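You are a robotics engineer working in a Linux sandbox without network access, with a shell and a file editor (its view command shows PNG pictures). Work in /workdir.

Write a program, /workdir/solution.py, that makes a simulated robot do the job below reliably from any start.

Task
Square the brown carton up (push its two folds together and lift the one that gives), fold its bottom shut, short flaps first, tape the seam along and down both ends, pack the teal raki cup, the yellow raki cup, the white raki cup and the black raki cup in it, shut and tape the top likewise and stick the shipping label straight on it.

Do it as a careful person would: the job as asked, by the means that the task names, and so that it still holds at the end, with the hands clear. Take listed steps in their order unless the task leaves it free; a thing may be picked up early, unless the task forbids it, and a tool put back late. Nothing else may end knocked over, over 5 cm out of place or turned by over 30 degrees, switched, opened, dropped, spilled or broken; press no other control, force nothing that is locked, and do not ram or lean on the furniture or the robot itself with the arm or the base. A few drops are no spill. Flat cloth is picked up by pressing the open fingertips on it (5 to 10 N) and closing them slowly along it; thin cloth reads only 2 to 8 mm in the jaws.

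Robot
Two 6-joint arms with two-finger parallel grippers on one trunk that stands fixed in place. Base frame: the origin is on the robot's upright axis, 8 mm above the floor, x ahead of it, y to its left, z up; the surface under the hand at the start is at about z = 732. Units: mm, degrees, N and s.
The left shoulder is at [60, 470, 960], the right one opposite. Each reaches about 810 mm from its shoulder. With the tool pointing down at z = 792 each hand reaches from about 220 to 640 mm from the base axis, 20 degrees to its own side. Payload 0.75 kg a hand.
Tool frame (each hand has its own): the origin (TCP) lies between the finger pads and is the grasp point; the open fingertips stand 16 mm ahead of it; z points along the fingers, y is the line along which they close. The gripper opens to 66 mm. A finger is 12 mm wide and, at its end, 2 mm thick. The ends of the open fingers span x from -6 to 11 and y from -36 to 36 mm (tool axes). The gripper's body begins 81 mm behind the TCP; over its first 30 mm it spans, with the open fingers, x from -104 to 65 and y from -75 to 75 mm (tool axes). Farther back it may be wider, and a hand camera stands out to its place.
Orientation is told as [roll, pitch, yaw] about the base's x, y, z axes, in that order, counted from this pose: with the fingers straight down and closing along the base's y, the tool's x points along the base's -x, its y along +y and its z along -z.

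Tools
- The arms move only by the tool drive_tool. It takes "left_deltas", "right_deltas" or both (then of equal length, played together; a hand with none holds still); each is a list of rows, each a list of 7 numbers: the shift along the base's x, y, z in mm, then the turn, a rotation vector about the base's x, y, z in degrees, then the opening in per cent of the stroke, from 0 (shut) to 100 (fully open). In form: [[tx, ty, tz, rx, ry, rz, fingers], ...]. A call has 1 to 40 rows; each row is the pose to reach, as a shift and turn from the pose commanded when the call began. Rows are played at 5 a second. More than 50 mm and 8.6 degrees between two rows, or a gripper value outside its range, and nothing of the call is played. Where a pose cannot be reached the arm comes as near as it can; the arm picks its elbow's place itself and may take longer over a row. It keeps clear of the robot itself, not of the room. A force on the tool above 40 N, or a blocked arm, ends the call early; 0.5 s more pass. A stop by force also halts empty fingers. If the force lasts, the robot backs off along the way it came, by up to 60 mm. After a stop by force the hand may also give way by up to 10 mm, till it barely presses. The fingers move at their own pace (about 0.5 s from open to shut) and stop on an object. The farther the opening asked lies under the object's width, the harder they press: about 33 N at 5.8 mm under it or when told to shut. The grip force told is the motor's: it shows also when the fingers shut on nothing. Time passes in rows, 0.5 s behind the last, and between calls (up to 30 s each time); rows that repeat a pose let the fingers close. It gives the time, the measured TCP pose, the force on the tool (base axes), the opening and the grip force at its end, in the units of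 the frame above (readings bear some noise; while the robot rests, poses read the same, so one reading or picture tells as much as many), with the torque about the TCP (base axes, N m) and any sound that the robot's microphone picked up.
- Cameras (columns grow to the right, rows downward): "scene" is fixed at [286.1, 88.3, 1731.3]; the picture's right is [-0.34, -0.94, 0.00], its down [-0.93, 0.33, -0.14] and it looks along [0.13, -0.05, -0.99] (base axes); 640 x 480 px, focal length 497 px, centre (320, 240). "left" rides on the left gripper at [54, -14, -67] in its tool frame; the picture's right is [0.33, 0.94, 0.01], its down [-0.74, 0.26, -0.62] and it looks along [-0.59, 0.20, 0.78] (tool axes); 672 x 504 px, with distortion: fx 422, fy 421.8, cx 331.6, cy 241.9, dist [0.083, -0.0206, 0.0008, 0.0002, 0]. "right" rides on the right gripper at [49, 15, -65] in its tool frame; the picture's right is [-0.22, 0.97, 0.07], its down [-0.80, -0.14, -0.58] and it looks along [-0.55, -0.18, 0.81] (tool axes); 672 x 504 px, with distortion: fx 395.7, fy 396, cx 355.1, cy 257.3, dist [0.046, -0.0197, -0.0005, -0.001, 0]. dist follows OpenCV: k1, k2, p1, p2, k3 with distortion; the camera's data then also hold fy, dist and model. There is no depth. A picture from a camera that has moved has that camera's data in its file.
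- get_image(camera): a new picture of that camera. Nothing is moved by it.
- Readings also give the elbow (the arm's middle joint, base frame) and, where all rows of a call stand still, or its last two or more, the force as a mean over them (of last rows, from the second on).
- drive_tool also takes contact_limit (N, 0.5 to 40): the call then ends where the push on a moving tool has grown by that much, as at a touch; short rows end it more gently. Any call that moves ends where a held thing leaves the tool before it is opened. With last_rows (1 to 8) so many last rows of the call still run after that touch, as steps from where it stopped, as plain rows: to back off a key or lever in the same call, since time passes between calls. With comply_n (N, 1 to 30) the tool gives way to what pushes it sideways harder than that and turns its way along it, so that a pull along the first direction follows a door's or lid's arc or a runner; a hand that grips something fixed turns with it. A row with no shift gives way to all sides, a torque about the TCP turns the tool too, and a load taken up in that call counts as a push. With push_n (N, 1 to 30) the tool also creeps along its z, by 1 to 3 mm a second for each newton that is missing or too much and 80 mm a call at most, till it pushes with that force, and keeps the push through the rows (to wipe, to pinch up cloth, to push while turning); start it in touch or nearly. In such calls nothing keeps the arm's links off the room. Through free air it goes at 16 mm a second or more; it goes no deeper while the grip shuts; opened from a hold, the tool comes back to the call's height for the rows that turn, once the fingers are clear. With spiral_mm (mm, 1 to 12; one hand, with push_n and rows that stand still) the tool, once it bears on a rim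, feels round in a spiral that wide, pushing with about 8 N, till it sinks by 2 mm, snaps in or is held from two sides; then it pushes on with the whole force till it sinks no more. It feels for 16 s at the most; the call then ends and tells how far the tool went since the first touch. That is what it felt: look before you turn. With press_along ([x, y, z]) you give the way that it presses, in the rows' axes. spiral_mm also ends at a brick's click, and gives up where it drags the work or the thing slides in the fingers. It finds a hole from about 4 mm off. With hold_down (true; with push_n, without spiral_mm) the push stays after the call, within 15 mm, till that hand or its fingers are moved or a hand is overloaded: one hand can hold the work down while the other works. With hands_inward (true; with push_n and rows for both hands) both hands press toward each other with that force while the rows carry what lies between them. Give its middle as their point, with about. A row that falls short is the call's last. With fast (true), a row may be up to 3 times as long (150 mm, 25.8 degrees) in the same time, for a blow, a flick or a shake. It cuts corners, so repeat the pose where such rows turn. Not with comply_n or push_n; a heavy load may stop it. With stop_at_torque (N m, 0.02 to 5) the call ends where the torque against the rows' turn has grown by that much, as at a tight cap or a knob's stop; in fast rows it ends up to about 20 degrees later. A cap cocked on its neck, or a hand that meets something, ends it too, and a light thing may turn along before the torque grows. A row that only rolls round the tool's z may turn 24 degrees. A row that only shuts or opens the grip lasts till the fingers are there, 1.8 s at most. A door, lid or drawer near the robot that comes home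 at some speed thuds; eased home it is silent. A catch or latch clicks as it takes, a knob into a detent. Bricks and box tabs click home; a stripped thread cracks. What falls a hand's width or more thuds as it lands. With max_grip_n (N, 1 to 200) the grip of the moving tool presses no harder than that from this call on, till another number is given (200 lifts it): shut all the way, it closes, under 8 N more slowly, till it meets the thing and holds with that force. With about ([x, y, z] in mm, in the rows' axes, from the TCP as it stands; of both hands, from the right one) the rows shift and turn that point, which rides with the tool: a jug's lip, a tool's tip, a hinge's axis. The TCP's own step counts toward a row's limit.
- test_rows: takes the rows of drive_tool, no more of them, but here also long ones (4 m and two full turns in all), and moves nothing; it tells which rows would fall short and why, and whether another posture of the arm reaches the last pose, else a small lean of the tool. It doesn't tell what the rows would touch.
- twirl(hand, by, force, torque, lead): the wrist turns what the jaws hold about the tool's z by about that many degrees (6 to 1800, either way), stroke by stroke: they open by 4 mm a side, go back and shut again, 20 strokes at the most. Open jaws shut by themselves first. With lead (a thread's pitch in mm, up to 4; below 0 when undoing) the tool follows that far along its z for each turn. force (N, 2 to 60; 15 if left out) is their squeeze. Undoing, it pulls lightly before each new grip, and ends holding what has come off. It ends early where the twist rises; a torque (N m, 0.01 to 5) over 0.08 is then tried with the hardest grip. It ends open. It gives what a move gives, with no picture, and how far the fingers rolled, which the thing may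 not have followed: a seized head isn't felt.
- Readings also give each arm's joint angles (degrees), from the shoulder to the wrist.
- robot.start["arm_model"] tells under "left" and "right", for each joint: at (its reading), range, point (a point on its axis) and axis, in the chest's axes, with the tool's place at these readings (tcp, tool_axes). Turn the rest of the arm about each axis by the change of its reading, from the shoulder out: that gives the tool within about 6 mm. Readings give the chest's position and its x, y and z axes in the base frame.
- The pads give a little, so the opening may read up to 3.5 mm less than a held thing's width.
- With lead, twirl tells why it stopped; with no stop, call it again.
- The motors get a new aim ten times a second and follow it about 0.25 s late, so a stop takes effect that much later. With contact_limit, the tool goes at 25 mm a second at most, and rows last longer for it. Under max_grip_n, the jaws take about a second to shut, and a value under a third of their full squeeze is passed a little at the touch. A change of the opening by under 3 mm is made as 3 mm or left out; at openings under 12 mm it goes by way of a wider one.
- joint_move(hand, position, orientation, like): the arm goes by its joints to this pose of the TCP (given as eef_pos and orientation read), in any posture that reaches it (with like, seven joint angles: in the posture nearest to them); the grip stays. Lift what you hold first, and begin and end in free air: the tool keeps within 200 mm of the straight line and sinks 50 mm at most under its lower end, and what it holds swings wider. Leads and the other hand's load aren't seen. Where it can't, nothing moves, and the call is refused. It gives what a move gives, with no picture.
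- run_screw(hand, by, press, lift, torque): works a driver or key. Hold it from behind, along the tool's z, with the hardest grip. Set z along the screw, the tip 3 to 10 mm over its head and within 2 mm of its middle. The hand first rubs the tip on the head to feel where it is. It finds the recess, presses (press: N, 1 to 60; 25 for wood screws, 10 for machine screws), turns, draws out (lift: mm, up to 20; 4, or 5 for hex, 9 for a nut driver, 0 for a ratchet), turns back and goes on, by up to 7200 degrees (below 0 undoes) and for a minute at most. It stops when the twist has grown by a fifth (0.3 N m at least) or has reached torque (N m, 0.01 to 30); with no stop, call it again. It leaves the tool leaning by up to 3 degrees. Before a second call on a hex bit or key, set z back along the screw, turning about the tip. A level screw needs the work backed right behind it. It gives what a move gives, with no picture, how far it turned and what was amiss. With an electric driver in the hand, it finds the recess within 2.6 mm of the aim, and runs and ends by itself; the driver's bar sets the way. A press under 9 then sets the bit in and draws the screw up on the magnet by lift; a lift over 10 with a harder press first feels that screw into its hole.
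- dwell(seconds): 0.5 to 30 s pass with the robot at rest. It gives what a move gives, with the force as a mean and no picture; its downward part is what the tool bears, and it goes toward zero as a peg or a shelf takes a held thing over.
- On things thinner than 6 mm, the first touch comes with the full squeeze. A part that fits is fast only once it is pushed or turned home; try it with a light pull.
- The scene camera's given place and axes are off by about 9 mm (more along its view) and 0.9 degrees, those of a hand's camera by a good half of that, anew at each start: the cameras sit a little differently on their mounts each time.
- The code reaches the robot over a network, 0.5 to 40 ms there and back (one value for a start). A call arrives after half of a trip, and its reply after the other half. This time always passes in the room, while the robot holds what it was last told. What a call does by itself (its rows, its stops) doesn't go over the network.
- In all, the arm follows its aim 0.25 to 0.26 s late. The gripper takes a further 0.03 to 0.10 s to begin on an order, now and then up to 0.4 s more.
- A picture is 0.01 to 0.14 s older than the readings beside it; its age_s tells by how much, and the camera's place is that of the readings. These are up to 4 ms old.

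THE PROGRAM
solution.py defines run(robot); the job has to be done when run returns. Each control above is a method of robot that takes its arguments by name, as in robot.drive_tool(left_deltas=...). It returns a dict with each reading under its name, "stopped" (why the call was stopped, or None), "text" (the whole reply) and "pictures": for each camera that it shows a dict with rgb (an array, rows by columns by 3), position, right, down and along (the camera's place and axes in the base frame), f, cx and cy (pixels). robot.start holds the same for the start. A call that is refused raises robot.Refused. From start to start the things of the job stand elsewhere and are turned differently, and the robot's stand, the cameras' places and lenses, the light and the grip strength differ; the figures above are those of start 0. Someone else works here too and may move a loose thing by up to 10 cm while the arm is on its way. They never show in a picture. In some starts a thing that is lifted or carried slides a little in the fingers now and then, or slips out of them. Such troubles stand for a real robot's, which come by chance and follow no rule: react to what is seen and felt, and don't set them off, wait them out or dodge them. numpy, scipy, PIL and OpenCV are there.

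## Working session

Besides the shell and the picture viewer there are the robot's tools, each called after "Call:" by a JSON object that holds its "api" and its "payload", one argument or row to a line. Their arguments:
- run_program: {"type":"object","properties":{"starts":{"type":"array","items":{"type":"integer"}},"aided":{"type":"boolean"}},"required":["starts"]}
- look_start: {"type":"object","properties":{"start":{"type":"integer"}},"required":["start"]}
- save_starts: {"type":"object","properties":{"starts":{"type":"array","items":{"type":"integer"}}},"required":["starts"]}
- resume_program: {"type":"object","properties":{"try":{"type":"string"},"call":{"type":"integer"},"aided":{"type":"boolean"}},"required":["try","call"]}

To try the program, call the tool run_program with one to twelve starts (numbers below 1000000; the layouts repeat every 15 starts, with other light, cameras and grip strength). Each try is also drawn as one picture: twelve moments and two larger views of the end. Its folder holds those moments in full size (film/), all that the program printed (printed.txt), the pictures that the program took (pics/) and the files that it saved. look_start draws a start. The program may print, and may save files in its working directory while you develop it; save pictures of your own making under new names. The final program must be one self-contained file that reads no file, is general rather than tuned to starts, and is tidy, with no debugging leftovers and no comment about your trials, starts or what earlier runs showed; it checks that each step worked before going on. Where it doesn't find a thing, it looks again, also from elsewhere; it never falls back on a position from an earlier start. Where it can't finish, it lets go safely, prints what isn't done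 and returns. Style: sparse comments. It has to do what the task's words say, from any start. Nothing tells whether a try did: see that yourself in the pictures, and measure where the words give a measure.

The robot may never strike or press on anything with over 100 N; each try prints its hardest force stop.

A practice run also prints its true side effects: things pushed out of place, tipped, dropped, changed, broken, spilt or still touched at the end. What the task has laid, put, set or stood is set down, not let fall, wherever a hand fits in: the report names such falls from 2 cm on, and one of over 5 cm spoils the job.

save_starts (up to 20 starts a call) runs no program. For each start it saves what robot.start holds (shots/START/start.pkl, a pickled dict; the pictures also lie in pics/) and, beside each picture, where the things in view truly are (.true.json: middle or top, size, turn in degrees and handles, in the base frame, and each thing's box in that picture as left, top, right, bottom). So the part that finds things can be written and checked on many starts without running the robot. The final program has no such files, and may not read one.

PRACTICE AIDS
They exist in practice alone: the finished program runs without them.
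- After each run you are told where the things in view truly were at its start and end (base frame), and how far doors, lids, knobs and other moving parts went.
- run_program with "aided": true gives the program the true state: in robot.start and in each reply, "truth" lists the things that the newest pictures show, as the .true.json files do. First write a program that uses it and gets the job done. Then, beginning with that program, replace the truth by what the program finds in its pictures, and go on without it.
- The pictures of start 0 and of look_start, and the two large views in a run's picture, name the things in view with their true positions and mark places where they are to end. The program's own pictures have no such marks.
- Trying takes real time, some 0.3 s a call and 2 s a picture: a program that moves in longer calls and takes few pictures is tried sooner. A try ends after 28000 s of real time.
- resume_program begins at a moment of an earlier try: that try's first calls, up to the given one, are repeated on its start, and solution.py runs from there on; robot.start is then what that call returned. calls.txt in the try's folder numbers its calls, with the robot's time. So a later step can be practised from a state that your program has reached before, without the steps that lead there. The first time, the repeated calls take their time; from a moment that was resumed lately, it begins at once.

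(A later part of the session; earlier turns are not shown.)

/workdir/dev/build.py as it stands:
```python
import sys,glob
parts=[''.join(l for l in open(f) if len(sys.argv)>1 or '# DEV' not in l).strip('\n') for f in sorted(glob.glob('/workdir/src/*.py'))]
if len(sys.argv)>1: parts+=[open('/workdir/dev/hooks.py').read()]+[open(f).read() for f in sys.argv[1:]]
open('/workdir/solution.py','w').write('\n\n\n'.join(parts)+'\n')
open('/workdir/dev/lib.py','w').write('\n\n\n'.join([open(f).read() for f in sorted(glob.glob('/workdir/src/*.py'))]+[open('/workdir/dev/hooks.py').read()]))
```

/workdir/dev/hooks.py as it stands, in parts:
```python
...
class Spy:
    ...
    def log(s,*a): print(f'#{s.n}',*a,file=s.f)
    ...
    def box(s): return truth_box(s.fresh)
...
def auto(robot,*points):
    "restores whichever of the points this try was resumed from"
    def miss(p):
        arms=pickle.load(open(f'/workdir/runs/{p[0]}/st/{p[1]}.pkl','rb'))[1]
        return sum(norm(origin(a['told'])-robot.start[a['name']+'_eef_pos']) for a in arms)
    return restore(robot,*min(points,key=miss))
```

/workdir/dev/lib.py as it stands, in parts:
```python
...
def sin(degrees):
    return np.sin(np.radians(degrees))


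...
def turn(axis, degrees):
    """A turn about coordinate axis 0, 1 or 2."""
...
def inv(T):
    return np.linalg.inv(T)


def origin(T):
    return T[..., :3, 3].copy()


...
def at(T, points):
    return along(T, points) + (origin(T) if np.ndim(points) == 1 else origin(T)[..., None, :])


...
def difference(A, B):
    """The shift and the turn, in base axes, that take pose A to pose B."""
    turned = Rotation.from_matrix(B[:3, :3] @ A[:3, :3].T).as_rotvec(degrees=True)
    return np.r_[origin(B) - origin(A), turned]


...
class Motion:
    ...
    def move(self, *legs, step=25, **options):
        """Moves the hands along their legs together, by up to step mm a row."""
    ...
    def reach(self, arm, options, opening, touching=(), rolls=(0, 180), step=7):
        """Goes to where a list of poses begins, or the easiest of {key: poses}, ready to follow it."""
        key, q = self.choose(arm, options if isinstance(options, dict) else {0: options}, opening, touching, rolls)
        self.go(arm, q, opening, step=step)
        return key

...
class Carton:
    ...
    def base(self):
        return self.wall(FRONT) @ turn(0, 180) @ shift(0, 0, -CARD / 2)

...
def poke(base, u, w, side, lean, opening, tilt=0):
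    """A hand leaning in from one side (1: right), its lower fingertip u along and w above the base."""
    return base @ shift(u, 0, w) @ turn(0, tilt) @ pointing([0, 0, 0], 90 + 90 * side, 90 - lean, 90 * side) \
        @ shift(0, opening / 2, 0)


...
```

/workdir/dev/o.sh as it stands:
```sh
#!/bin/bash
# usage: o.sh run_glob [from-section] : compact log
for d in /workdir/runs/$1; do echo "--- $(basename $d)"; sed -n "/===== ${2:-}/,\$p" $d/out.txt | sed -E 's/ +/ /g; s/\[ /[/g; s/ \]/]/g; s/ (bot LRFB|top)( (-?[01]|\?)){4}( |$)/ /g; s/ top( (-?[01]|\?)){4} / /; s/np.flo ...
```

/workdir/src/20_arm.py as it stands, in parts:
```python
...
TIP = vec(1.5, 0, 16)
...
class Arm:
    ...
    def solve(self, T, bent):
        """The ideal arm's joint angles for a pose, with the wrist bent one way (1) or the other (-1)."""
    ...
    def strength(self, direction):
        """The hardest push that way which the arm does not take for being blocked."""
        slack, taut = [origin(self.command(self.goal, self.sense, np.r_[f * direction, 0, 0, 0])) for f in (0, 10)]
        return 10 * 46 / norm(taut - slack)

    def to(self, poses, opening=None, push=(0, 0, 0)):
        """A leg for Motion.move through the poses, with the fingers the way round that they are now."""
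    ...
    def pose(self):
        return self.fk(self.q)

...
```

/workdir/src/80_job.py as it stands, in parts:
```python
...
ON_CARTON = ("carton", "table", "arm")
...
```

```bash
cd /workdir && sed -i 's#s/ (bot LRFB|top)( (-?\[01\]|\\?)){4}//g#s/ (bot LRFB|top)( (-?[01]|\\?)){4}( |$)/ /g; s/ top( (-?[01]|\\?)){4} / /#' dev/o.sh; cat dev/o.sh | tail -1; dev/o.sh '07[01]_*' square | cut -c1-200
```

```text
for d in /workdir/runs/$1; do echo "--- $(basename $d)"; sed -n "/===== ${2:-}/,\$p" $d/out.txt | sed -E 's/ +/ /g; s/\[ /[/g; s/ \]/]/g; s/ (bot LRFB|top)( (-?[01]|\?)){4}( |$)/ /g; s/ top( (-?[01]|\?)){4} / /; s/np.float64//g'; grep -A30 Traceback $d/printed.txt | tail -6; done
--- 070_start1
#150 ===== square t 323.2
#156 push 2.0 2 [-97.1 1.8 0.] [233.9 -2.1 8.6] wall 2 2 178 [470 217 734][0 0 -123] L e[2 0 1] F[4 2 0] w0 R e[-1 2 1] F[-3 -5 1] w66
#156 floor 0.28409057491251133 miss -0.8198224721700225
#157 push 2.0 0 [-97.3 1.8 -0.1] [233.5 -2.1 8.7] wall 2 2 178 [470 217 734][0 0 -123] L e[2 0 1] F[3 2 2] w0 R e[-1 2 1] F[-1 -1 0] w66
#161 push 2.0 2 [-96.6 1.5 0.2] [234.2 -1.4 8.7] wall 2 2 178 [469 216 734][0 0 -123] L e[1 -1 1] F[4 2 -1] w0 R e[-1 2 2] F[-2 -3 1] w66
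#161 floor 0.2551718724556622 miss -1.2484138034698748
#162 push 2.0 0 [-96. 1.7 -0.1] [234.8 -1.6 8.4] wall 2 2 178 [469 216 735][0 0 -123] L e[1 -1 1] F[3 0 0] w0 R e[-1 1 1] F[-3 -3 1] w66
#166 push 2.0 2 [-96.8 1.6 0.1] [234.5 -1.5 6.3] wall 2 2 178 [469 217 734][0 0 -123] L e[1 -1 1] F[6 2 1] w0 R e[-1 1 0] F[-1 -4 0] w66
#166 floor 0.24495558736668954 miss 1.3636966218615267
#167 push 2.0 0 [-96.8 1.7 -0.1] [234.5 -1.5 6.] wall 2 2 178 [469 217 735][0 0 -123] L e[1 -1 1] F[3 0 0] w0 R e[-1 1 0] F[-2 -2 1] w66
#171 push 2.0 2 [-95. 2.4 0.] [235.8 -0.6 6.8] wall 2 2 178 [468 215 734][0 0 -123] L e[1 -3 1] F[4 3 1] w0 R e[-1 0 -1] F[-4 -5 2] w66
#171 floor 0.04149481773595198 miss 0.6709882335920367
#172 push 2.0 0 [-95.2 2.4 -0.1] [235.8 -0.6 6.4] wall 2 2 178 [469 215 735][0 0 -123] L e[1 -2 1] F[5 0 1] w0 R e[-1 0 -1] F[-2 -3 2] w66
#173 push 2.0 6 [-94.9 1.4 0.9] [235.8 -0.9 5.7] wall 2 2 178 [468 215 735][0 0 -122] L e[0 -2 2] F[4 6 0] w0 R e[-1 0 -2] F[-5 -8 2] w66
#174 push 6 9 [-92.3 3.3 0.7] [237.9 -1.4 13.] wall 2 2 178 [468 212 738][0 -1 -123] L e[0 -5 2] F[9 10 -1] w0 R e[-3 -2 -4] F[-7 -8 -1] w66
#175 push 10 6 [-92.5 3.1 0.2] [237.2 -1.7 22.8] wall 2 2 178 [468 213 740][0 -3 -123] L e[0 -5 1] F[8 8 0] w0 R e[-4 -2 -4] F[-5 -8 -2] w66
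#176 push 14 8 [-92.4 2.9 0.4] [236.9 -1.6 28.8] wall 2 2 178 [468 213 742][0 -4 -123] L e[0 -5 2] F[7 9 0] w0 R e[-4 -4 -8] F[-6 -10 -2] w66
#177 push 20 6 [-92.7 2.3 0.3] [234.8 -2.4 43.] wall 2 2 178 [468 214 746][0 -6 -123] L e[0 -5 1] F[9 8 -1] w0 R e[-6 -5 -8] F[-7 -10 -1] w66
#178 push 26 8 [-101.5 1.9 0.3] [223.6 -1.5 60.2] wall 2 2 178 [467 213 750][0 -9 -123] L e[4 3 1] F[11 10 0] w0 R e[-3 -1 -4] F[-4 -5 1] w66
#178 shrunk 0.14301779841093776
#179 push 10 6 [-91.1 1.9 -0.] [239.1 -0.8 19.8] wall 2 2 178 [466 212 739][0 -2 -122] L e[-1 -6 1] F[-2 6 6] w0 R e[-4 -4 -7] F[-5 -7 0] w66
#180 push 2.0 3 [-93.8 1. -0.] [237.1 -0.3 5.6] wall 2 2 178 [467 215 735][0 0 -122] L e[-1 -3 1] F[-2 3 4] w0 R e[-1 -1 -2] F[-3 -4 2] w66
#181 push 2.0 0 [-94.4 1.3 -0.] [236.1 -0.9 4.4] wall 2 2 178 [468 216 736][0 1 -122] L e[0 -3 1] F[-1 -1 2] w0 R e[-1 0 -3] F[0 0 1] w66
#185 push 2.0 2 [-96.9 1.3 0.1] [234.3 -1.7 7.8] wall 2 2 178 [469 217 734][0 0 -123] L e[1 0 1] F[5 2 0] w0 R e[-1 2 1] F[-2 -3 0] w66
#185 floor 0.1392440949551883 miss -1.0890531197626174
#186 push 2.0 0 [-96.8 1.4 -0.] [234.3 -1.7 7.8] wall 2 2 178 [469 217 734][0 0 -123] L e[1 -1 1] F[3 1 -1] w0 R e[-1 2 1] F[-2 -3 1] w66
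#190 push 2.0 2 [-96.8 0.4 -0.1] [234.6 -1.8 5.3] wall 2 2 178 [469 217 735][0 0 -123] L e[1 0 1] F[6 2 0] w0 R e[-1 1 0] F[-3 -4 0] w66
#190 floor -0.0648770331125661 miss 1.3979523790597517
#191 push 2.0 0 [-96.8 0.6 -0.1] [234.6 -1.9 5.3] wall 2 2 178 [469 217 735][0 0 -123] L e[1 0 1] F[2 -1 0] w0 R e[-2 1 0] F[-1 -3 0] w66
#195 push 2.0 2 [-97.3 1.1 0.2] [234. -1.8 7.9] wall 2 2 178 [469 217 734][0 0 -123] L e[1 0 1] F[5 2 1] w0 R e[-1 2 1] F[-3 -3 1] w66
#195 floor 0.2572524232853084 miss -1.2481602647590053
#196 push 2.0 0 [-97.1 0.9 0.1] [234.1 -1.9 7.8] wall 2 2 178 [469 217 734][0 0 -123] L e[1 0 1] F[5 2 -1] w0 R e[-1 2 1] F[-2 -2 1] w66
#200 push 2.0 2 [-96.1 1.4 0.1] [235.4 -2.2 6.1] wall 2 2 178 [469 216 735][0 0 -123] L e[1 -1 1] F[3 2 0] w0 R e[-2 1 0] F[-3 -4 1] w66
#200 floor 0.2662198859162572 miss 0.6920935301446143
#201 push 2.0 0 [-96.4 1.4 -0.] [235.2 -2.3 6.3] wall 2 2 178 [469 216 735][0 0 -123] L e[1 -1 1] F[4 0 0] w0 R e[-2 1 0] F[-2 -1 0] w66
#202 push 2.0 6 [-95.7 0.7 0.2] [235.3 -2.2 6.1] wall 2 2 178 [468 216 735][0 0 -123] L e[0 -1 1] F[4 6 1] w0 R e[-2 1 0] F[-6 -8 2] w66
#203 push 6 9 [-92.8 1. 0.3] [237.4 -2.6 11.2] wall 2 2 178 [467 214 736][0 -1 -123] L e[-1 -4 1] F[6 10 0] w0 R e[-4 -1 -5] F[-5 -9 -2] w66
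#204 push 10 6 [-93. 1. 0.2] [237. -1.8 21.6] wall 2 2 178 [467 214 739][0 -3 -123] L e[-1 -4 1] F[4 6 1] w0 R e[-4 -2 -5] F[-5 -8 -2] w66
#205 push 14 8 [-93. 0.9 0.3] [236.2 -1.7 29.9] wall 2 2 178 [467 214 742][0 -4 -123] L e[-1 -4 1] F[6 10 -1] w0 R e[-4 -3 -6] F[-6 -9 -1] w66
#206 push 20 6 [-93.7 1.7 0.1] [233.9 -1.6 42.6] wall 2 2 178 [468 215 745][0 -6 -123] L e[0 -3 1] F[10 9 1] w0 R e[-5 -4 -7] F[-7 -11 0] w66
#207 push 26 8 [-101.4 1.6 0.2] [223.9 -1.9 59.5] wall 2 2 178 [467 213 750][0 -9 -123] L e[4 3 1] F[10 9 0] w0 R e[-3 -1 -4] F[-4 -5 1] w66
#207 shrunk 0.491108038789946
#208 push 10 6 [-92. 1.7 0.3] [238.2 -1.4 20.2] wall 2 2 178 [467 213 738][0 -3 -123] L e[-1 -5 1] F[1 4 3] w0 R e[-4 -3 -6] F[-4 -6 1] w66
#209 push 2.0 3 [-94.9 1.3 0.2] [236.2 -0.8 5.7] wall 2 2 178 [468 215 735][0 0 -122] L e[0 -2 1] F[1 3 2] w0 R e[-1 -1 -1] F[-2 -3 3] w66
#210 push 2.0 0 [-94.9 1.4 0.1] [236.9 -1.5 3.9] wall 2 2 178 [469 215 736][0 1 -122] L e[0 -2 1] F[-2 -2 3] w0 R e[-2 -1 -3] F[0 -1 1] w66
#214 push 2.0 2 [-96.1 1.2 -0.] [234.8 -2.1 7.7] wall 2 2 178 [469 216 734][0 0 -122] L e[1 -1 1] F[6 2 0] w0 R e[-2 2 -1] F[-2 -3 1] w66
#214 floor 0.13090658189491933 miss 0.8420513359197423
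#215 push 2.0 0 [-96.3 1.4 -0.1] [234.6 -2.1 7.4] wall 2 2 178 [469 216 734][0 0 -122] L e[1 -1 1] F[3 -1 -1] w0 R e[-2 2 -1] F[-1 -3 1] w66
#219 push 2.0 2 [-97.2 2.1 0.1] [233.9 -2. 9.3] wall 2 2 178 [470 217 734][0 0 -123] L e[2 -1 1] F[5 2 0] w0 R e[-1 2 0] F[-3 -4 1] w66
#219 floor 0.15035594857829437 miss -1.089662828410324
#220 push 2.0 0 [-97. 1.6 0.4] [234.1 -2. 9.] wall 2 2 178 [469 217 735][0 0 -122] L e[2 0 1] F[1 2 -1] w0 R e[-1 2 0] F[-2 -3 1] w66
#224 push 2.0 2 [-96. 1.5 -0.] [235.3 -0.7 6.7] wall 2 2 178 [468 216 734][0 0 -122] L e[1 -1 1] F[5 2 0] w0 R e[-1 0 -1] F[-2 -4 1] w66
#224 floor 0.1593587099475826 miss 1.694053204677485
#225 push 2.0 0 [-95.7 1.4 -0.1] [235.7 -0.6 6.5] wall 2 2 178 [468 216 734][0 0 -122] L e[1 -1 1] F[4 0 0] w0 R e[-1 0 -2] F[-1 -4 1] w66
#229 push 2.0 2 [-96. 1.8 0.2] [235. -2.1 9.2] wall 2 2 178 [468 216 735][0 0 -122] L e[1 -1 1] F[6 2 0] w0 R e[-2 1 -1] F[-3 -5 1] w66
#229 floor 0.2542632317016569 miss -0.8349968792888376
#230 push 2.0 0 [-96.4 1.1 -0.] [234.6 -2.1 8.8] wall 2 2 178 [468 217 735][0 0 -122] L e[1 -1 1] F[4 1 1] w0 R e[-2 2 -1] F[-1 -3 1] w66
#231 push 2.0 6 [-95.4 0.7 0.2] [235.2 -1.5 8.8] wall 2 2 178 [468 216 735][0 0 -122] L e[0 -1 1] F[4 6 0] w0 R e[-1 1 -1] F[-6 -9 2] w66
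#232 push 6 9 [-93.6 1.4 0.3] [236.5 -1.8 15.1] wall 2 2 178 [468 215 737][0 -1 -122] L e[0 -3 1] F[5 10 1] w0 R e[-3 0 -5] F[-7 -8 -2] w66
#233 push 10 6 [-93.5 1.4 0.1] [236. -2.7 25.4] wall 2 2 178 [467 215 740][0 -3 -123] L e[0 -3 1] F[3 7 1] w0 R e[-4 -1 -4] F[-5 -8 -1] w66
#234 push 14 8 [-93.5 1.3 0.2] [235.1 -1.4 34.] wall 2 2 178 [468 214 743][0 -4 -122] L e[-1 -3 1] F[7 10 0] w0 R e[-3 -2 -5] F[-6 -8 -1] w66
#235 push 20 6 [-93.5 1.6 0.1] [233.8 -1.8 45.3] wall 2 2 178 [468 215 746][0 -6 -123] L e[0 -4 1] F[6 9 0] w0 R e[-5 -4 -8] F[-6 -10 0] w66
#236 push 26 8 [-101.4 1.3 0.3] [223.5 -0.9 62.] wall 2 2 178 [467 213 750][0 -9 -122] L e[3 3 2] F[10 10 1] w0 R e[-2 -1 -5] F[-4 -5 1] w66
#236 shrunk -0.043474991209905056
#237 push 10 6 [-92. 0.9 -0.] [238. -1.4 23.1] wall 2 2 178 [466 213 739][0 -2 -122] L e[-2 -4 1] F[1 5 2] w0 R e[-4 -3 -6] F[-4 -6 1] w66
#238 push 2.0 3 [-95.1 0.4 0.1] [235.8 -1. 8.7] wall 2 2 178 [468 216 735][0 0 -122] L e[0 -2 1] F[1 3 3] w0 R e[-1 0 -1] F[-2 -5 3] w66
#239 push 2.0 0 [-95.1 0.4 -0.] [235.2 -1.5 7.2] wall 2 2 178 [468 217 737][0 1 -122] L e[0 -2 1] F[-3 0 2] w0 R e[-1 1 -3] F[0 -1 0] w66
#243 push 2.0 2 [-97.4 1. 0.1] [234. -2.4 7.2] wall 2 2 178 [469 217 734][0 0 -122] L e[1 0 1] F[5 2 0] w0 R e[-2 2 -1] F[-3 -5 1] w66
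#243 floor 0.03623372089612076 miss 0.19511761065611655
#244 push 2.0 6 [-96.6 0.6 0.3] [234.2 -2.5 7.1] wall 2 2 178 [469 217 734][0 0 -122] L e[0 0 1] F[6 8 2] w0 R e[-2 2 -1] F[-4 -6 0] w66
#245 push 6 9 [-94.5 0.8 0.2] [235.6 -2.3 14.2] wall 2 2 178 [468 215 737][0 -1 -122] L e[0 -2 1] F[7 12 1] w0 R e[-3 1 -4] F[-6 -8 -2] w66
#246 push 10 6 [-94.2 1.1 -0.] [235.4 -2.7 23.9] wall 2 2 178 [468 215 739][0 -3 -123] L e[0 -3 1] F[3 7 1] w0 R e[-4 0 -4] F[-4 -6 -2] w66
#247 push 14 8 [-93.3 1.3 0.2] [235.6 -3.1 31.9] wall 2 2 178 [467 214 742][0 -4 -123] L e[-1 -4 1] F[9 9 0] w0 R e[-5 -2 -6] F[-7 -9 -1] w66
#248 push 20 6 [-93.7 1.4 0.1] [233.9 -2.3 42.2] wall 2 2 178 [468 215 745][0 -6 -123] L e[0 -3 1] F[7 9 0] w0 R e[-6 -4 -10] F[-7 -10 0] w66
#249 push 26 8 [-100.5 1.5 0.5] [224.8 -1.3 59.8] wall 2 2 178 [467 212 750][0 -9 -123] L e[3 2 2] F[10 10 0] w0 R e[-3 -2 -5] F[-3 -4 1] w66
#249 shrunk 0.2407085557646269
#250 push 10 6 [-92.6 1. 0.3] [237.7 -0.8 20.8] wall 2 2 178 [467 213 738][0 -2 -122] L e[-1 -4 1] F[0 5 4] w0 R e[-3 -3 -7] F[-4 -7 1] w66
#251 push 2.0 3 [-95.2 1.5 -0.1] [235.5 -2.2 6.9] wall 2 2 178 [468 216 735][0 0 -123] L e[1 -2 1] F[2 2 3] w0 R e[-2 1 -1] F[-2 -3 3] w66
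#252 push 2.0 0 [-96.3 1.3 -0.1] [235.4 -1.4 5.7] wall 2 2 178 [469 216 734][0 0 -122] L e[1 -1 1] F[1 -1 2] w0 R e[-2 0 -2] F[-1 -1 0] w66
#256 push 2.0 2 [-96.5 0.9 0.1] [234.8 -2.2 5.6] wall 2 2 178 [469 216 735][0 0 -122] L e[1 -1 1] F[4 3 0] w0 R e[-2 2 -1] F[-2 -5 1] w66
#256 floor -0.07337375473662178 miss 0.19841218016162987
#257 push 2.0 6 [-96.2 1. 0.3] [234.7 -2.1 5.5] wall 2 2 178 [469 216 735][0 0 -122] L e[1 -1 1] F[6 8 2] w0 R e[-2 2 -1] F[-6 -8 2] w66
#258 push 6 9 [-94.8 1.6 0.6] [235.6 -2.3 11.3] wall 2 2 178 [469 215 737][0 -1 -123] L e[0 -2 2] F[8 10 0] w0 R e[-3 0 -5] F[-6 -8 -2] w66
#259 push 10 6 [-94. 2.3 0.1] [236. -1.5 20.6] wall 2 2 178 [469 214 739][0 -2 -123] L e[0 -3 1] F[8 8 0] w0 R e[-3 -1 -5] F[-5 -6 -2] w66
#260 push 14 8 [-93.5 2.4 0.1] [236.1 -1.9 29.4] wall 2 2 178 [469 213 742][0 -4 -123] L e[0 -4 1] F[8 9 0] w0 R e[-4 -3 -6] F[-6 -8 -1] w66
#261 push 20 6 [-93.7 2.5 -0.] [234.6 -1.9 39.1] wall 2 2 178 [469 214 745][0 -6 -123] L e[0 -4 1] F[8 9 1] w0 R e[-6 -5 -11] F[-7 -11 0] w66
#262 push 26 8 [-102.8 1.5 0.4] [222.6 -2. 58.5] wall 2 2 178 [468 214 750][0 -9 -122] L e[4 4 2] F[10 11 1] w0 R e[-3 0 -5] F[-3 -6 1] w66
#262 shrunk 0.4425705380342606
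#263 push 10 6 [-91.7 1.8 0.1] [238.8 -1.4 19.2] wall 2 2 178 [467 212 739][0 -2 -122] L e[-1 -5 1] F[2 4 3] w0 R e[-4 -4 -7] F[-5 -7 1] w66
#264 push 2.0 3 [-93.7 1.3 -0.] [237.1 -2. 5.2] wall 2 2 178 [468 214 736][0 1 -123] L e[0 -3 1] F[-2 2 4] w0 R e[-3 0 -1] F[-1 -1 1] w66
#265 push 2.0 0 [-94.2 1.2 -0.] [236.1 -1.7 3.] wall 2 2 178 [469 215 737][0 1 -122] L e[0 -3 1] F[-3 0 3] w0 R e[-2 0 -3] F[-1 -1 1] w66
#269 push 2.0 2 [-96.4 1.2 0.2] [234.6 -1.7 9.3] wall 2 2 178 [469 216 735][0 0 -122] L e[1 -1 1] F[5 1 0] w0 R e[-1 1 0] F[-2 -4 0] w66
#269 floor 0.13500226829785333 miss -0.2395124619965685
#270 push 2.0 6 [-95.7 1.1 0.2] [234.9 -1.5 9.2] wall 2 2 178 [469 216 735][0 0 -122] L e[0 -1 1] F[8 6 0] w0 R e[-1 1 -1] F[-6 -8 3] w66
#271 push 6 9 [-93.1 1.4 0.4] [237.3 -2.2 14.6] wall 2 2 178 [468 213 737][0 -1 -123] L e[-1 -4 2] F[8 10 0] w0 R e[-3 -1 -5] F[-7 -10 -1] w66
#272 push 10 6 [-93.1 1.7 0.3] [236.8 -1.9 22.6] wall 2 2 178 [468 213 739][0 -2 -123] L e[-1 -4 1] F[5 7 0] w0 R e[-4 -2 -7] F[-6 -8 -1] w66
#273 push 14 8 [-93. 1.5 0.3] [235.9 -2.6 31.8] wall 2 2 178 [468 213 742][0 -4 -123] L e[-1 -4 1] F[8 9 0] w0 R e[-5 -2 -7] F[-7 -10 -1] w66
#274 push 20 6 [-94.3 1.6 0.3] [233. -3.4 44.9] wall 2 2 178 [469 215 746][0 -6 -123] L e[0 -3 1] F[6 9 0] w0 R e[-6 -3 -8] F[-8 -10 0] w66
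#275 push 26 8 [-100.8 1.2 0.2] [223.8 -2.2 62.5] wall 2 2 178 [468 212 750][0 -9 -123] L e[3 3 1] F[10 10 0] w0 R e[-3 -1 -4] F[-4 -6 1] w66
#275 shrunk 0.03686621625161024
#276 push 10 6 [-92.3 0.6 0.4] [237.8 -1.7 23.3] wall 2 2 178 [467 213 739][0 -2 -122] L e[-2 -4 1] F[0 5 3] w0 R e[-4 -3 -6] F[-6 -6 1] w66
#277 push 2.0 3 [-94.7 0.8 0.1] [235.8 -1.4 6.7] wall 2 2 178 [469 215 737][0 1 -122] L e[0 -2 1] F[0 1 2] w0 R e[-2 0 -3] F[-2 -2 1] w66
#278 push 2.0 0 [-94.7 0.9 -0.1] [236.4 -1.3 5.7] wall 2 2 178 [469 216 737][0 1 -122] L e[0 -2 1] F[-3 1 4] w0 R e[-2 0 -4] F[-1 -1 1] w66
#278 FAILED the flat carton does not give ['square1429', 'crack1422']
#279 END t 521.4 cpu 2
--- 071_start6
#171 ===== square t 367.1
#177 push 2.0 2 [-96.6 1.2 0.4] [234.8 -1.6 6.5] wall ? 2 178 [458 175 748][0 0 -115] L e[1 0 1] F[3 2 1] w0 R e[-1 1 0] F[-1 -2 0] w66
#177 floor -1.1832572592605857 miss -0.19966812537964618
#178 push 2.0 6 [-95.7 1.7 0.4] [234.4 -2. 6.4] wall ? 2 178 [458 175 748][0 0 -115] L e[1 -1 1] F[5 7 1] w0 R e[-2 1 0] F[-4 -7 2] w66
#179 push 6 9 [-91.4 2.2 0.5] [238.5 -3.5 10.9] wall ? 2 178 [456 170 749][0 -1 -115] L e[0 -6 2] F[6 12 1] w0 R e[-5 -2 -6] F[-4 -10 -1] w66
#180 push 10 7 [-91.5 1.7 0.4] [238.1 -2.8 20.3] wall ? 2 178 [456 170 752][0 -2 -115] L e[-1 -5 2] F[5 7 1] w0 R e[-4 -3 -6] F[-4 -9 -3] w66
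#181 push 14 9 [-91.4 1.7 0.4] [237.5 -2.8 28.7] wall ? 2 178 [456 171 754][0 -4 -115] L e[-1 -5 2] F[5 11 0] w0 R e[-5 -4 -7] F[-5 -11 -1] w66
#182 push 20 7 [-92.8 1.4 0.2] [234.5 -1. 41.7] wall ? 2 178 [457 172 758][0 -6 -115] L e[0 -4 1] F[7 9 1] w0 R e[-4 -6 -9] F[-6 -12 0] w66
#183 push 26 8 [-98.5 1.5 0.2] [226.3 -2.4 58.9] wall ? 2 178 [457 173 763][0 -9 -115] L e[2 1 1] F[7 10 2] w0 R e[-4 -3 -5] F[-3 -5 1] w66
#183 shrunk 0.19880387902350094
#184 push 10 6 [-93.6 0.2 0.3] [235.9 -1.6 22.9] wall ? 2 178 [456 173 752][0 -3 -115] L e[-1 -3 1] F[0 5 4] w0 R e[-3 -2 -3] F[-3 -5 1] w66
#185 push 2.0 3 [-94.3 -0.8 0.4] [234.9 -0.9 5.3] wall ? 2 178 [457 174 750][0 1 -114] L e[-2 -2 1] F[-1 3 2] w0 R e[-1 0 -1] F[-2 -1 0] w66
#186 push 2.0 0 [-94.4 -0.9 0.2] [236. -0.4 4.7] wall ? 2 178 [457 174 750][0 1 -114] L e[-2 -2 1] F[-3 -2 4] w0 R e[-1 -1 -2] F[0 0 1] w66
#190 push 2.0 2 [-94. 1.5 0.3] [236.5 -1. 5.2] wall ? 2 178 [456 173 748][0 0 -115] L e[0 -3 1] F[4 2 2] w0 R e[-2 -1 -1] F[-4 -5 1] w66
#190 floor -0.8691029602400704 miss 0.6461165433874383
#191 push 2.0 0 [-94.4 1.6 0.2] [236.1 -1. 5.1] wall ? 2 178 [457 173 748][0 0 -115] L e[1 -3 1] F[2 1 4] w0 R e[-2 0 -1] F[-2 -4 2] w66
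#195 push 2.0 2 [-95.9 0.1 0.2] [234.7 -1.7 6.2] wall ? 2 178 [457 175 748][0 0 -115] L e[0 -1 1] F[3 2 3] w0 R e[-2 1 0] F[-2 -3 0] w66
#195 floor -0.9680677541829255 miss -0.5542322182221309
#196 push 2.0 6 [-94.3 0.6 0.4] [235.8 -1.8 5.9] wall ? 2 178 [457 173 748][0 0 -115] L e[0 -2 1] F[4 8 2] w0 R e[-2 0 -1] F[-4 -7 2] w66
#197 push 6 9 [-90.3 1.4 0.6] [239.5 -3. 11.5] wall ? 2 178 [455 170 750][0 -1 -115] L e[-1 -6 2] F[6 10 0] w0 R e[-5 -3 -5] F[-5 -10 -2] w66
#198 push 10 7 [-90.5 1.4 0.6] [238.8 -3.3 22.3] wall ? 2 178 [455 170 752][0 -3 -115] L e[-1 -6 2] F[6 8 1] w0 R e[-5 -4 -4] F[-4 -8 -1] w66
#199 push 14 9 [-90.5 1. 0.6] [237.9 -1.6 31.] wall ? 2 178 [456 170 755][0 -4 -115] L e[-2 -6 2] F[5 12 2] w0 R e[-4 -5 -5] F[-5 -11 0] w66
#200 push 20 7 [-90.8 0.8 0.3] [236.5 -1.2 42.1] wall ? 2 178 [456 171 758][0 -6 -115] L e[-2 -6 1] F[7 9 2] w0 R e[-5 -8 -8] F[-6 -12 -2] w66
#201 push 26 8 [-96.8 1. 0.4] [228.5 -2. 55.9] wall ? 2 178 [456 171 762][0 -9 -115] L e[1 0 2] F[8 10 2] w0 R e[-5 -5 -8] F[-4 -7 0] w66
#201 shrunk 0.1793051300609818
#202 push 10 6 [-93.7 0.2 0.3] [236. -3.4 21.8] wall ? 2 178 [456 173 752][0 -3 -115] L e[-1 -3 1] F[1 5 3] w0 R e[-4 -1 -4] F[-3 -5 2] w66
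#203 push 2.0 3 [-94.4 0.3 0.4] [236. -0.3 5.] wall ? 2 178 [457 173 748][0 0 -114] L e[-1 -2 1] F[0 3 3] w0 R e[-1 -1 -2] F[-2 -3 2] w66
#204 push 2.0 0 [-94.5 0.3 0.3] [235.2 -0.3 4.4] wall ? 2 178 [458 174 750][0 1 -114] L e[0 -2 1] F[-4 0 4] w0 R e[0 0 -2] F[0 -1 0] w66
#208 push 2.0 2 [-94.7 0.8 0.3] [235.8 -1.7 6.9] wall ? 2 178 [458 173 749][0 1 -114] L e[0 -2 1] F[2 2 1] w0 R e[-2 0 -1] F[-2 -4 0] w66
#208 floor -0.875819108187784 miss 0.5233685475809216
#209 push 2.0 6 [-93.5 0.6 0.5] [235.7 -2.5 7.] wall ? 2 178 [458 173 750][0 1 -115] L e[-1 -3 2] F[5 7 2] w0 R e[-3 1 -1] F[-3 -6 0] w66
#210 push 6 9 [-90.8 0.8 0.6] [237.9 -2.7 14.2] wall ? 2 178 [456 171 752][0 0 -115] L e[-2 -6 2] F[5 11 1] w0 R e[-4 -2 -4] F[-4 -10 -2] w66
#211 push 10 7 [-90.7 0.5 0.7] [237.9 -4.5 22.1] wall ? 2 178 [455 171 754][0 -2 -115] L e[-2 -6 2] F[5 7 -2] w0 R e[-6 -2 -6] F[-4 -9 -1] w66
#212 push 14 9 [-90.7 0.3 0.6] [236.9 -3.1 31.4] wall ? 2 178 [456 171 757][0 -3 -115] L e[-2 -6 2] F[7 11 0] w0 R e[-5 -3 -6] F[-4 -11 -1] w66
#213 push 20 7 [-91.4 -0.2 0.4] [235.1 -2.8 44.1] wall ? 2 178 [456 172 761][0 -5 -115] L e[-2 -5 2] F[5 8 0] w0 R e[-6 -6 -8] F[-4 -10 0] w66
#214 push 26 8 [-97.7 0. 0.4] [226.4 -2.9 59.8] wall ? 2 178 [456 173 765][0 -8 -115] L e[0 1 2] F[3 12 5] w0 R e[-5 -3 -5] F[-2 -7 0] w66
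#214 shrunk -0.19864207078177287
#215 push 10 6 [-93. -0.1 0.1] [235.7 -1.4 24.7] wall ? 2 178 [457 173 755][0 -2 -114] L e[-2 -3 1] F[0 5 6] w0 R e[-2 -2 -3] F[-3 -6 1] w66
#216 push 2.0 3 [-92.9 -0.2 0.2] [236.6 0.5 8.2] wall ? 2 178 [457 173 750][0 1 -114] L e[-2 -3 1] F[0 2 4] w0 R e[0 -2 0] F[-2 -2 1] w66
#217 push 2.0 0 [-93. -0.3 0.1] [237. 0.4 6.5] wall ? 2 178 [457 173 750][0 1 -114] L e[-2 -3 1] F[-2 -1 3] w0 R e[-1 -2 -2] F[-1 -1 1] w66
#221 push 2.0 2 [-95.8 -0.5 0.3] [235.3 -1.4 6.9] wall ? 2 178 [458 174 748][0 0 -114] L e[-1 0 1] F[3 3 1] w0 R e[-2 0 0] F[-2 -4 2] w66
#221 floor -1.0464251761261494 miss -0.5142706980484011
#222 push 2.0 6 [-94.1 -0.8 0.5] [236.3 -2.2 5.7] wall ? 2 178 [457 173 748][0 0 -114] L e[-2 -2 2] F[3 7 1] w0 R e[-3 0 -2] F[-4 -8 1] w66
#223 push 6 9 [-91.2 -0.2 0.5] [238.7 -2.3 12.] wall ? 2 178 [457 170 750][0 -1 -115] L e[-2 -5 2] F[7 9 2] w0 R e[-4 -3 -5] F[-5 -9 -2] w66
#224 push 10 7 [-91.7 -0.2 0.5] [237.9 -2.2 22.6] wall ? 2 178 [457 171 753][0 -3 -115] L e[-2 -4 2] F[5 9 2] w0 R e[-4 -3 -4] F[-4 -8 -1] w66
#225 push 14 9 [-91.5 -0.2 0.5] [237. -2.4 31.8] wall ? 2 178 [456 171 756][0 -5 -115] L e[-2 -5 2] F[8 11 0] w0 R e[-5 -4 -5] F[-5 -11 -1] w66
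#226 push 20 7 [-92.6 -0.6 0.5] [234.6 -2. 43.2] wall ? 2 178 [457 172 759][0 -6 -114] L e[-2 -3 2] F[5 10 1] w0 R e[-5 -6 -8] F[-6 -12 0] w66
#227 push 26 8 [-98.8 -0.6 0.4] [226.2 -2.2 58.9] wall ? 2 178 [457 173 763][0 -9 -114] L e[0 2 2] F[5 11 2] w0 R e[-4 -3 -5] F[-3 -6 0] w66
#227 shrunk 0.18271037307368942
#228 push 10 6 [-93.2 0.6 0.4] [236.2 -1.5 23.8] wall ? 2 178 [458 172 753][0 -3 -115] L e[-1 -3 1] F[2 4 2] w0 R e[-3 -2 -3] F[-2 -4 0] w66
#229 push 2.0 3 [-93.9 0.2 0.3] [236.6 0.4 6.4] wall ? 2 178 [459 172 748][0 0 -114] L e[-1 -3 1] F[0 3 2] w0 R e[0 -2 -1] F[-1 -2 1] w66
#230 push 2.0 0 [-94.1 0.3 0.1] [236.8 0.4 5.5] wall ? 2 178 [459 172 748][0 0 -114] L e[-1 -2 1] F[2 -1 5] w0 R e[-1 -2 -2] F[-1 -1 0] w66
#234 push 2.0 2 [-93.8 0.9 0.3] [236.3 -0.6 3.8] wall ? 2 178 [459 172 749][0 1 -114] L e[0 -3 1] F[4 2 2] w0 R e[-1 -1 -2] F[-2 -4 1] w66
#234 floor -1.04136061445422 miss 1.099715426917352
#235 push 2.0 0 [-93.8 0.8 0.3] [236.2 -0.8 3.8] wall ? 2 178 [460 172 750][0 1 -114] L e[0 -3 1] F[4 -1 2] w0 R e[-1 -1 -2] F[-3 -3 1] w66
#239 push 2.0 2 [-95. 0.2 0.4] [236. -0.9 5.7] wall ? 2 178 [460 172 748][0 0 -115] L e[0 -1 1] F[3 2 0] w0 R e[-1 0 -1] F[-3 -4 1] w66
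#239 floor -0.5722526257915206 miss -0.5654637551640587
#240 push 2.0 6 [-94.1 1. 0.4] [236. -1.8 5.5] wall ? 2 178 [460 172 748][0 0 -115] L e[0 -3 1] F[4 7 2] w0 R e[-2 0 -2] F[-4 -8 2] w66
#241 push 6 9 [-91.4 1.2 0.3] [238.4 -1.8 13.3] wall ? 2 178 [459 169 750][0 -1 -115] L e[-1 -5 1] F[4 11 3] w0 R e[-3 -2 -4] F[-4 -11 -2] w66
#242 push 10 7 [-91.9 1.2 0.2] [237.5 -2.1 23.1] wall ? 2 178 [459 170 753][0 -3 -115] L e[-1 -5 1] F[4 8 2] w0 R e[-4 -3 -4] F[-5 -8 -1] w66
#243 push 14 9 [-91.7 1.6 0.3] [236.8 -1.4 32.4] wall ? 2 178 [459 170 755][0 -5 -115] L e[-1 -5 1] F[4 10 -1] w0 R e[-4 -4 -4] F[-4 -11 -1] w66
#244 push 20 7 [-92. 2. 0.4] [235.2 -0.9 43.3] wall ? 2 178 [460 170 759][0 -7 -115] L e[0 -5 2] F[2 10 1] w0 R e[-4 -7 -7] F[-5 -10 0] w66
#245 push 26 8 [-97.5 2.1 0.4] [227.3 -2.9 59.6] wall ? 2 178 [459 170 763][0 -9 -115] L e[2 0 2] F[7 11 2] w0 R e[-5 -4 -4] F[-2 -5 1] w66
#245 shrunk -0.06571576526550871
#246 push 10 6 [-93.5 0.1 0.1] [235.9 -1.1 24.8] wall ? 2 178 [459 171 753][0 -3 -115] L e[-1 -3 1] F[1 6 4] w0 R e[-2 -2 -2] F[-2 -5 1] w66
#247 push 2.0 3 [-93.5 0. 0.] [237.2 -1.6 5.6] wall ? 2 178 [459 171 748][0 0 -115] L e[-1 -3 1] F[-1 4 6] w0 R e[-2 -1 -1] F[-1 -2 1] w66
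#248 push 2.0 0 [-94. 0.6 0.4] [236.9 -1.3 5.4] wall ? 2 178 [460 171 748][0 0 -115] L e[0 -3 1] F[-2 -1 3] w0 R e[-2 -1 -1] F[-1 -2 0] w66
#252 push 2.0 2 [-93.4 0. 0.3] [237.1 -1.5 9.] wall ? 2 178 [459 171 748][0 0 -115] L e[-1 -3 1] F[5 2 1] w0 R e[-2 -1 -1] F[-2 -5 2] w66
#252 floor -1.1595209513384361 miss -0.9503529854102712
#253 push 2.0 0 [-94.1 -0.2 0.2] [236.6 -0.8 8.5] wall ? 2 178 [460 172 748][0 0 -115] L e[-1 -2 1] F[3 -1 1] w0 R e[-1 -1 -1] F[-2 -3 0] w66
#257 push 2.0 2 [-95.1 0.7 0.4] [235.7 -0.8 9.] wall ? 2 178 [460 172 748][0 0 -115] L e[0 -2 1] F[3 3 1] w0 R e[-1 0 0] F[-2 -4 1] w66
#257 floor -1.0653738969505184 miss -1.0442989076083204
#258 push 2.0 0 [-95.1 0.4 0.4] [235.8 -1.6 8.4] wall ? 2 178 [460 172 748][0 0 -115] L e[0 -1 1] F[1 -1 1] w0 R e[-2 0 0] F[-2 -3 1] w66
#262 push 2.0 2 [-95.3 1. 0.3] [235.7 -1. 8.4] wall ? 2 178 [460 173 748][0 0 -115] L e[0 -2 1] F[4 1 2] w0 R e[-1 0 0] F[-2 -3 1] w66
#262 floor -0.6494210090007755 miss 0.040643778350704096
#263 push 2.0 6 [-94.4 0.9 0.6] [235.8 -1. 8.2] wall ? 2 178 [460 172 748][0 0 -115] L e[0 -2 2] F[6 7 2] w0 R e[-1 0 0] F[-3 -7 3] w66
#264 push 6 9 [-91.3 0.4 0.3] [238.5 -0.5 14.9] wall ? 2 178 [458 170 750][0 -1 -115] L e[-2 -5 1] F[5 10 3] w0 R e[-2 -3 -4] F[-4 -9 -1] w66
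#265 push 10 7 [-91.3 0.3 0.2] [238.2 0.3 23.1] wall ? 2 178 [458 169 752][0 -2 -115] L e[-2 -5 1] F[6 8 1] w0 R e[-2 -4 -5] F[-4 -9 -1] w66
#266 push 14 9 [-91.3 0.2 0.3] [236.8 -0.2 32.2] wall ? 7 173 [458 170 751][0 -2 -115] L e[-2 -5 1] F[5 9 0] w0 R e[-3 -5 -6] F[-5 -10 -1] w66
#267 push 20 7 [-91.4 -0.2 0.2] [231.1 -0.7 48.6] wall ? 19 161 [458 170 748][0 0 -115] L e[-2 -5 1] F[7 8 1] w0 R e[-2 -3 -3] F[-4 -8 -1] w66
#268 push 26 8 [-90.9 0.5 0.4] [225.4 -2.2 63.5] wall ? 25 155 [455 164 748][0 0 -115] L e[-2 -5 2] F[7 8 0] w0 R e[-4 -3 -2] F[-1 -4 0] w66
#268 shrunk 7.722760671165759
#269 push 32 6 [-94.2 0.1 0.2] [214.8 -0.9 77.6] wall ? 32 148 [453 159 748][0 0 -115] L e[-1 -2 1] F[5 7 1] w0 R e[-1 0 0] F[-1 -2 2] w66
#270 push 42 4 [-93.6 -0.8 0.4] [201.9 1.3 96.1] wall ? 41 139 [448 144 749][0 0 -115] L e[-2 -2 1] F[6 3 1] w0 R e[0 -3 -1] F[0 -1 0] w66
#271 push 56 3 [-110.1 1.6 0.5] [174.7 0.7 119.3] wall ? 43 137 [446 139 755][0 -4 -115] L e[7 12 2] F[6 6 1] w0 R e[0 -2 0] F[1 0 1] w66
#272 push 72 3 [-104.6 1. 0.4] [140.8 1.5 135.1] wall ? 67 113 [433 112 749][0 -1 -115] L e[4 7 1] F[2 6 3] w0 R e[1 -3 -2] F[-2 -4 0] w66
#275 upright wall ? 99 81 [430 107 759][0 7 -115] L e[2 8 0] F[5 7 -3] w0 R e[0 -4 1] F[-4 -10 8] w66
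#277 far wall ? 135 45 [439 121 748][0 0 -113] R e[1 2 21] F[-4 -9 15] w65
#278 cycle wall ? 100 80 [426 94 747][0 0 -112] R e[3 -1 0] F[2 3 2] w65
#279 far wall ? 135 45 [442 121 747][0 0 -112] R e[4 2 21] F[-5 -9 15] w65
#280 cycle wall ? 99 81 [427 96 747][0 0 -112] R e[4 -1 1] F[2 3 2] w65
#281 far wall ? 135 45 [442 120 748][0 0 -112] R e[3 1 21] F[-4 -8 16] w65
#282 cycle wall ? 99 81 [426 94 747][0 0 -112] R e[3 -2 0] F[1 2 2] w65
#283 far wall ? 135 45 [441 121 747][0 0 -112] R e[2 2 21] F[-5 -8 14] w65
#284 cycle wall ? 98 82 [427 96 747][0 0 -111] R e[3 -2 1] F[2 2 2] w65
#292 carton [426 97 819][90 0 -112] 91.68090823778876 [0. 0. 0. 0.] 0.98 off[0.2 -0. 0.2 0. -0. -0.1] true 92 [0. -0. 0.5 0.]
#292 ===== stand t 588.8
#295 on wall 90 90 90 [430 95 748][0 0 -111] L e[-1 0 0] F[-2 1 3] w30
#296 lip wall 87 87 93 bot LRFB 0 -0 1 -6 [435 93 748][0 0 -111] L e[0 -7 11] F[-2 1 10] w12
#297 raise wall 89 89 91 bot LRFB 0 -0 1 -26 [431 96 750][-3 0 -111] L e[1 -1 5] F[1 -1 0] w3
#298 raise wall 88 88 92 bot LRFB 0 -0 1 -17 [408 100 776][-16 0 -109] L e[1 0 0] F[0 0 -2] w3
#299 raise wall 88 88 92 bot LRFB 0 -0 1 -9 [396 98 805][-26 0 -107] L e[0 0 -2] F[0 0 -2] w2
#300 raise wall 88 88 92 bot LRFB 0 -0 1 -9 [383 94 827][-36 0 -105] L e[-1 1 -2] F[-2 1 0] w2
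#301 raise wall 88 88 92 bot LRFB 0 -0 1 -9 [361 92 845][-50 1 -103] L e[-1 0 -1] F[-2 1 -2] w2
#302 raise wall 88 88 92 bot LRFB 0 -0 1 -9 [340 90 854][-65 1 -102] L e[-2 0 -1] F[-2 2 -2] w2
#303 raise wall 85 85 95 bot LRFB 0 -0 1 -5 [321 90 863][-84 0 -99] L e[0 1 2] F[-3 2 0] w2
#304 down wall 85 85 95 [318 92 864][-90 0 -100] L e[3 1 8] F[1 1 10] w3
#314 carton [389 74 862][0 0 -99] 86.03893522546645 [1.6 3.4 -3.9 4.2] 0.96 off[1.8 -0.5 0.1 -0. -0. -0.3] true 85 [1.1 -0. -6.4 0.]
#314 END t 635.8 cpu 4
```

```bash
cd /workdir && sed -i "/rep(self, f'push/d" src/80_job.py && cat > exp/x.py <<'EOF'
def run(robot):
    spy,m=auto(robot,('066_start1',150),('066_start2',183),('066_start6',171)); L,R=m.arms; base=m.carton.base
    lf=lambda gap=0,up=0,lean=38,g=0:poke(base,-95-gap,(g+4)*sin(lean)+up,-1,lean,-g-4)
    rf=lambda gap=0,up=0,lean=20:poke(base,235+gap,up,1,lean,66)
    m.reach(L,[lf(10,50),lf()],0,ON_CARTON); m.reach(R,[rf(10,50),rf()],66,ON_CARTON); u=base[:3,0]
    spy.log('mm/N',46/L.strength(u),46/R.strength(u))
    for ll,rl in((40,20),(48,20),(32,20),(40,10)):
      h=lambda:(at(R.pose@inv(rf(0,0,rl)) if R.pose[:3,0]@rf()[:3,0]>0 else R.pose@turn(2,180)@inv(rf(0,0,rl)),at(base,[235,0,0]))-origin(base))[2]
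      res=[]
      for w in np.linspace(6,10,13):
        m.move(L.to(lf(10,10,ll)),R.to(rf(12,12,rl)),step=10)
        m.move(L.to(lf(8,-2,ll),push=-2*Z),R.to(rf(12,-3,rl),push=-2*Z),step=2); z0=h()-2*sin(rl); l0=at(L.pose,TIP)[2]
        m.move(R.to([rf(8,z0+w,rl),rf(3,z0+w,rl)]),step=2)
        for f in(2,5,6,7,8,9,10,11,12,13):
            m.move(L.to(lf(0,-2,ll),push=f*u-3*Z),R.to(rf(0,z0+w+(0 if f<6 else 10+f),rl),push=-f*u),step=2)
            if f==2:
                h0=h()-z0+(at(L.pose,TIP)[2]-l0)/1.35
                if h0>11: f=0; break
            if spy.box()[1]>2.5: break
        else: f=99
        res.append((round(h0,1),f))
        if f: m.move(L.to(lf(0,-2,ll),push=5*u-2*Z),R.to(rf(0,z0+w,rl),push=-5*u),step=3)
        m.move(L.to(lf(0,-2,ll)),R.to(rf(0,z0+w,rl)),step=2)
      spy.log(ll,rl,' '.join(f'{a}:{b if b<99 else "-"}' for a,b in sorted(res)))
    try:
        m.move(L.to(lf(8,-2,40),push=-2*Z),R.to(rf(8,5)),step=2)
        for f in range(2,30):
            m.move(L.to(lf(0,-2,40),push=f*u-3*Z),R.to(rf(0,5),push=-f*u),step=2); last=[f]+[(difference(a.told,a.aim),a.force@u,a.solve(a.aim,1)-a.q) for a in m.arms]
    except Failed as e: spy.log(last)
EOF
python3 dev/build.py exp/x.py
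```

```text
(no output)
```

Call:
{"api": "resume_program", "payload": {
  "try": "066_start6",
  "call": 171,
  "aided": true
}}

```text
start 6: the program ran to its end; ended at 1252 s after 696 calls; force stops 0; side effects: pk carton is still touched; pk carton back top is still touched; picture: runs/072_start6/film.png
truly, at the start (base frame, mm): brown carton middle [390.0, 214.0, 749.0], turned -59.0 degrees; teal raki cup middle [431.0, -74.0, 773.0], turned -154.0 degrees; brown carton inside top [356.0, 194.0, 821.0], turned -59.0 degrees; yellow raki cup middle [589.0, -26.0, 773.0], turned -177.0 degrees; white raki cup middle [358.0, -27.0, 773.0], turned 64.0 degrees; black raki cup middle [519.0, -14.0, 773.0], turned 145.0 degrees; shipping label middle [560.0, -167.0, 823.0], turned -120.0 degrees; brown carton left wall middle [377.0, 236.0, 756.0], turned to 2.0 degrees (shut 90.0, open 0.0); brown carton left bottom flap middle [311.0, 195.0, 756.0], turned to 0.0 degrees (shut 90.0, open 0.0); brown carton front bottom flap middle [320.0, 172.0, 749.0], turned to -0.0 degrees (shut 90.0, open 0.0); brown carton left top flap middle [443.0, 276.0, 756.0], turned to 0.0 degrees (shut 90.0, open 0.0); brown carton front top flap middle [459.0, 257.0, 749.0], turned to -0.0 degrees (shut 90.0, open 0.0); brown carton back wall middle [463.0, 95.0, 758.0], turned to 178.0 degrees (shut 90.0, open 0.0); brown carton back bottom flap middle [394.0, 53.0, 758.0], turned to 0.0 degrees (shut 90.0, open 0.0); brown carton back top flap middle [532.0, 137.0, 758.0], turned to 0.0 degrees (shut 90.0, open 0.0); label feeder middle [583.0, -180.0, 785.0], turned -120.0 degrees
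truly, at the end (base frame, mm): brown carton middle [415.0, 183.0, 751.0], turned -117.0 degrees; teal raki cup middle [426.0, -202.0, 773.0], turned -158.0 degrees; brown carton inside top [379.0, 200.0, 823.0], turned -117.0 degrees; yellow raki cup middle [503.0, -275.0, 773.0], turned 150.0 degrees; white raki cup middle [325.0, -202.0, 773.0], turned 59.0 degrees; black raki cup middle [425.0, -278.0, 773.0], turned 85.0 degrees; shipping label middle [560.0, -167.0, 823.0], turned -120.0 degrees; brown carton back top flap middle [424.0, 22.0, 757.0], turned to 0.5 degrees (shut 90.0, open 0.0); brown carton left top flap middle [495.0, 171.0, 758.0], turned to -0.0 degrees (shut 90.0, open 0.0); brown carton back wall middle [352.0, 58.0, 757.0], turned to 178.0 degrees (shut 90.0, open 0.0); brown carton left wall middle [426.0, 206.0, 758.0], turned to 2.0 degrees (shut 90.0, open 0.0); brown carton front top flap middle [487.0, 147.0, 751.0], turned to 0.5 degrees (shut 90.0, open 0.0); brown carton left bottom flap middle [357.0, 240.0, 758.0], turned to 0.0 degrees (shut 90.0, open 0.0); brown carton back bottom flap middle [279.0, 95.0, 757.0], turned to 0.1 degrees (shut 90.0, open 0.0); brown carton front bottom flap middle [342.0, 220.0, 751.0], turned to 0.4 degrees (shut 90.0, open 0.0); red tape gun middle [506.0, 506.0, 776.0], turned -6.0 degrees
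truly, parts that move: brown carton left wall turns from 90 (shut) to 0 (open) degrees: 2 at the start, 2 to 10.9 on the way, 2 at the end; brown carton left bottom flap turns from 90 (shut) to 0 (open) degrees: 0 at the start, 0 to 0.1 on the way, 0 at the end; brown carton front bottom flap turns from 90 (shut) to 0 (open) degrees: -0 at the start, -0 to 0.4 on the way, 0.4 at the end; brown carton left top flap turns from 90 (shut) to 0 (open) degrees: 0 at the start, 0 to 0.5 on the way, -0 at the end; brown carton front top flap turns from 90 (shut) to 0 (open) degrees: -0 at the start, -0.1 to 0.5 on the way, 0.5 at the end; brown carton back wall turns from 90 (shut) to 0 (open) degrees: 178 at the start, 169.1 to 178 on the way, 178 at the end; brown carton back bottom flap turns from 90 (shut) to 0 (open) degrees: 0 at the start, 0 to 0.5 on the way, 0.1 at the end; brown carton back top flap turns from 90 (shut) to 0 (open) degrees: 0 at the start, 0 to 0.5 on the way, 0.5 at the end
```

```bash
cd /workdir && cat runs/072*/out.txt | cut -c1-600; tail -3 runs/072*/printed.txt
```

```text
#173 mm/N 4.476918121175098 1.296734306435264
#346 40 20 3.8:- 3.8:- 3.9:- 4.0:12 5.0:- 5.3:11 5.6:- 5.9:- 6.4:- 7.9:6 8.5:- 9.0:8 9.5:6
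#521 48 20 3.6:- 4.1:- 5.3:12 6.0:9 6.2:8 7.7:- 7.8:- 8.4:- 8.5:- 9.9:- 10.1:- 10.5:- 11.9:0
#666 32 20 7.2:13 8.5:9 8.9:12 9.1:9 9.2:12 9.8:- 9.9:- 9.9:- 10.5:- 12.4:0 12.4:0 13.0:0 13.5:0
#851 40 10 7.1:- 7.7:- 7.9:- 8.5:- 8.8:- 8.9:- 9.1:- 9.1:- 9.3:- 9.6:- 10.6:- 11.0:- 11.7:0
#867 >> stopped in row 1 (left hand): the arm was blocked; the commanded pose is now the measured one
#867 [15, (array([-30.9, -61.4,  14. ,  -2.5,  -0.9,  -5.5]), np.float64(-18.590873014188187), array([ 7.4, -2.2,  2.2,  3.2, -1.3, -1. ])), (array([-5.7, 36.3, 22.6,  4.9, -2.8,  0.8]), np.float64(20.317090096624195), array([ 2.7, -0.3, -2.9, -0. , -2.5,  1.8]))]
```

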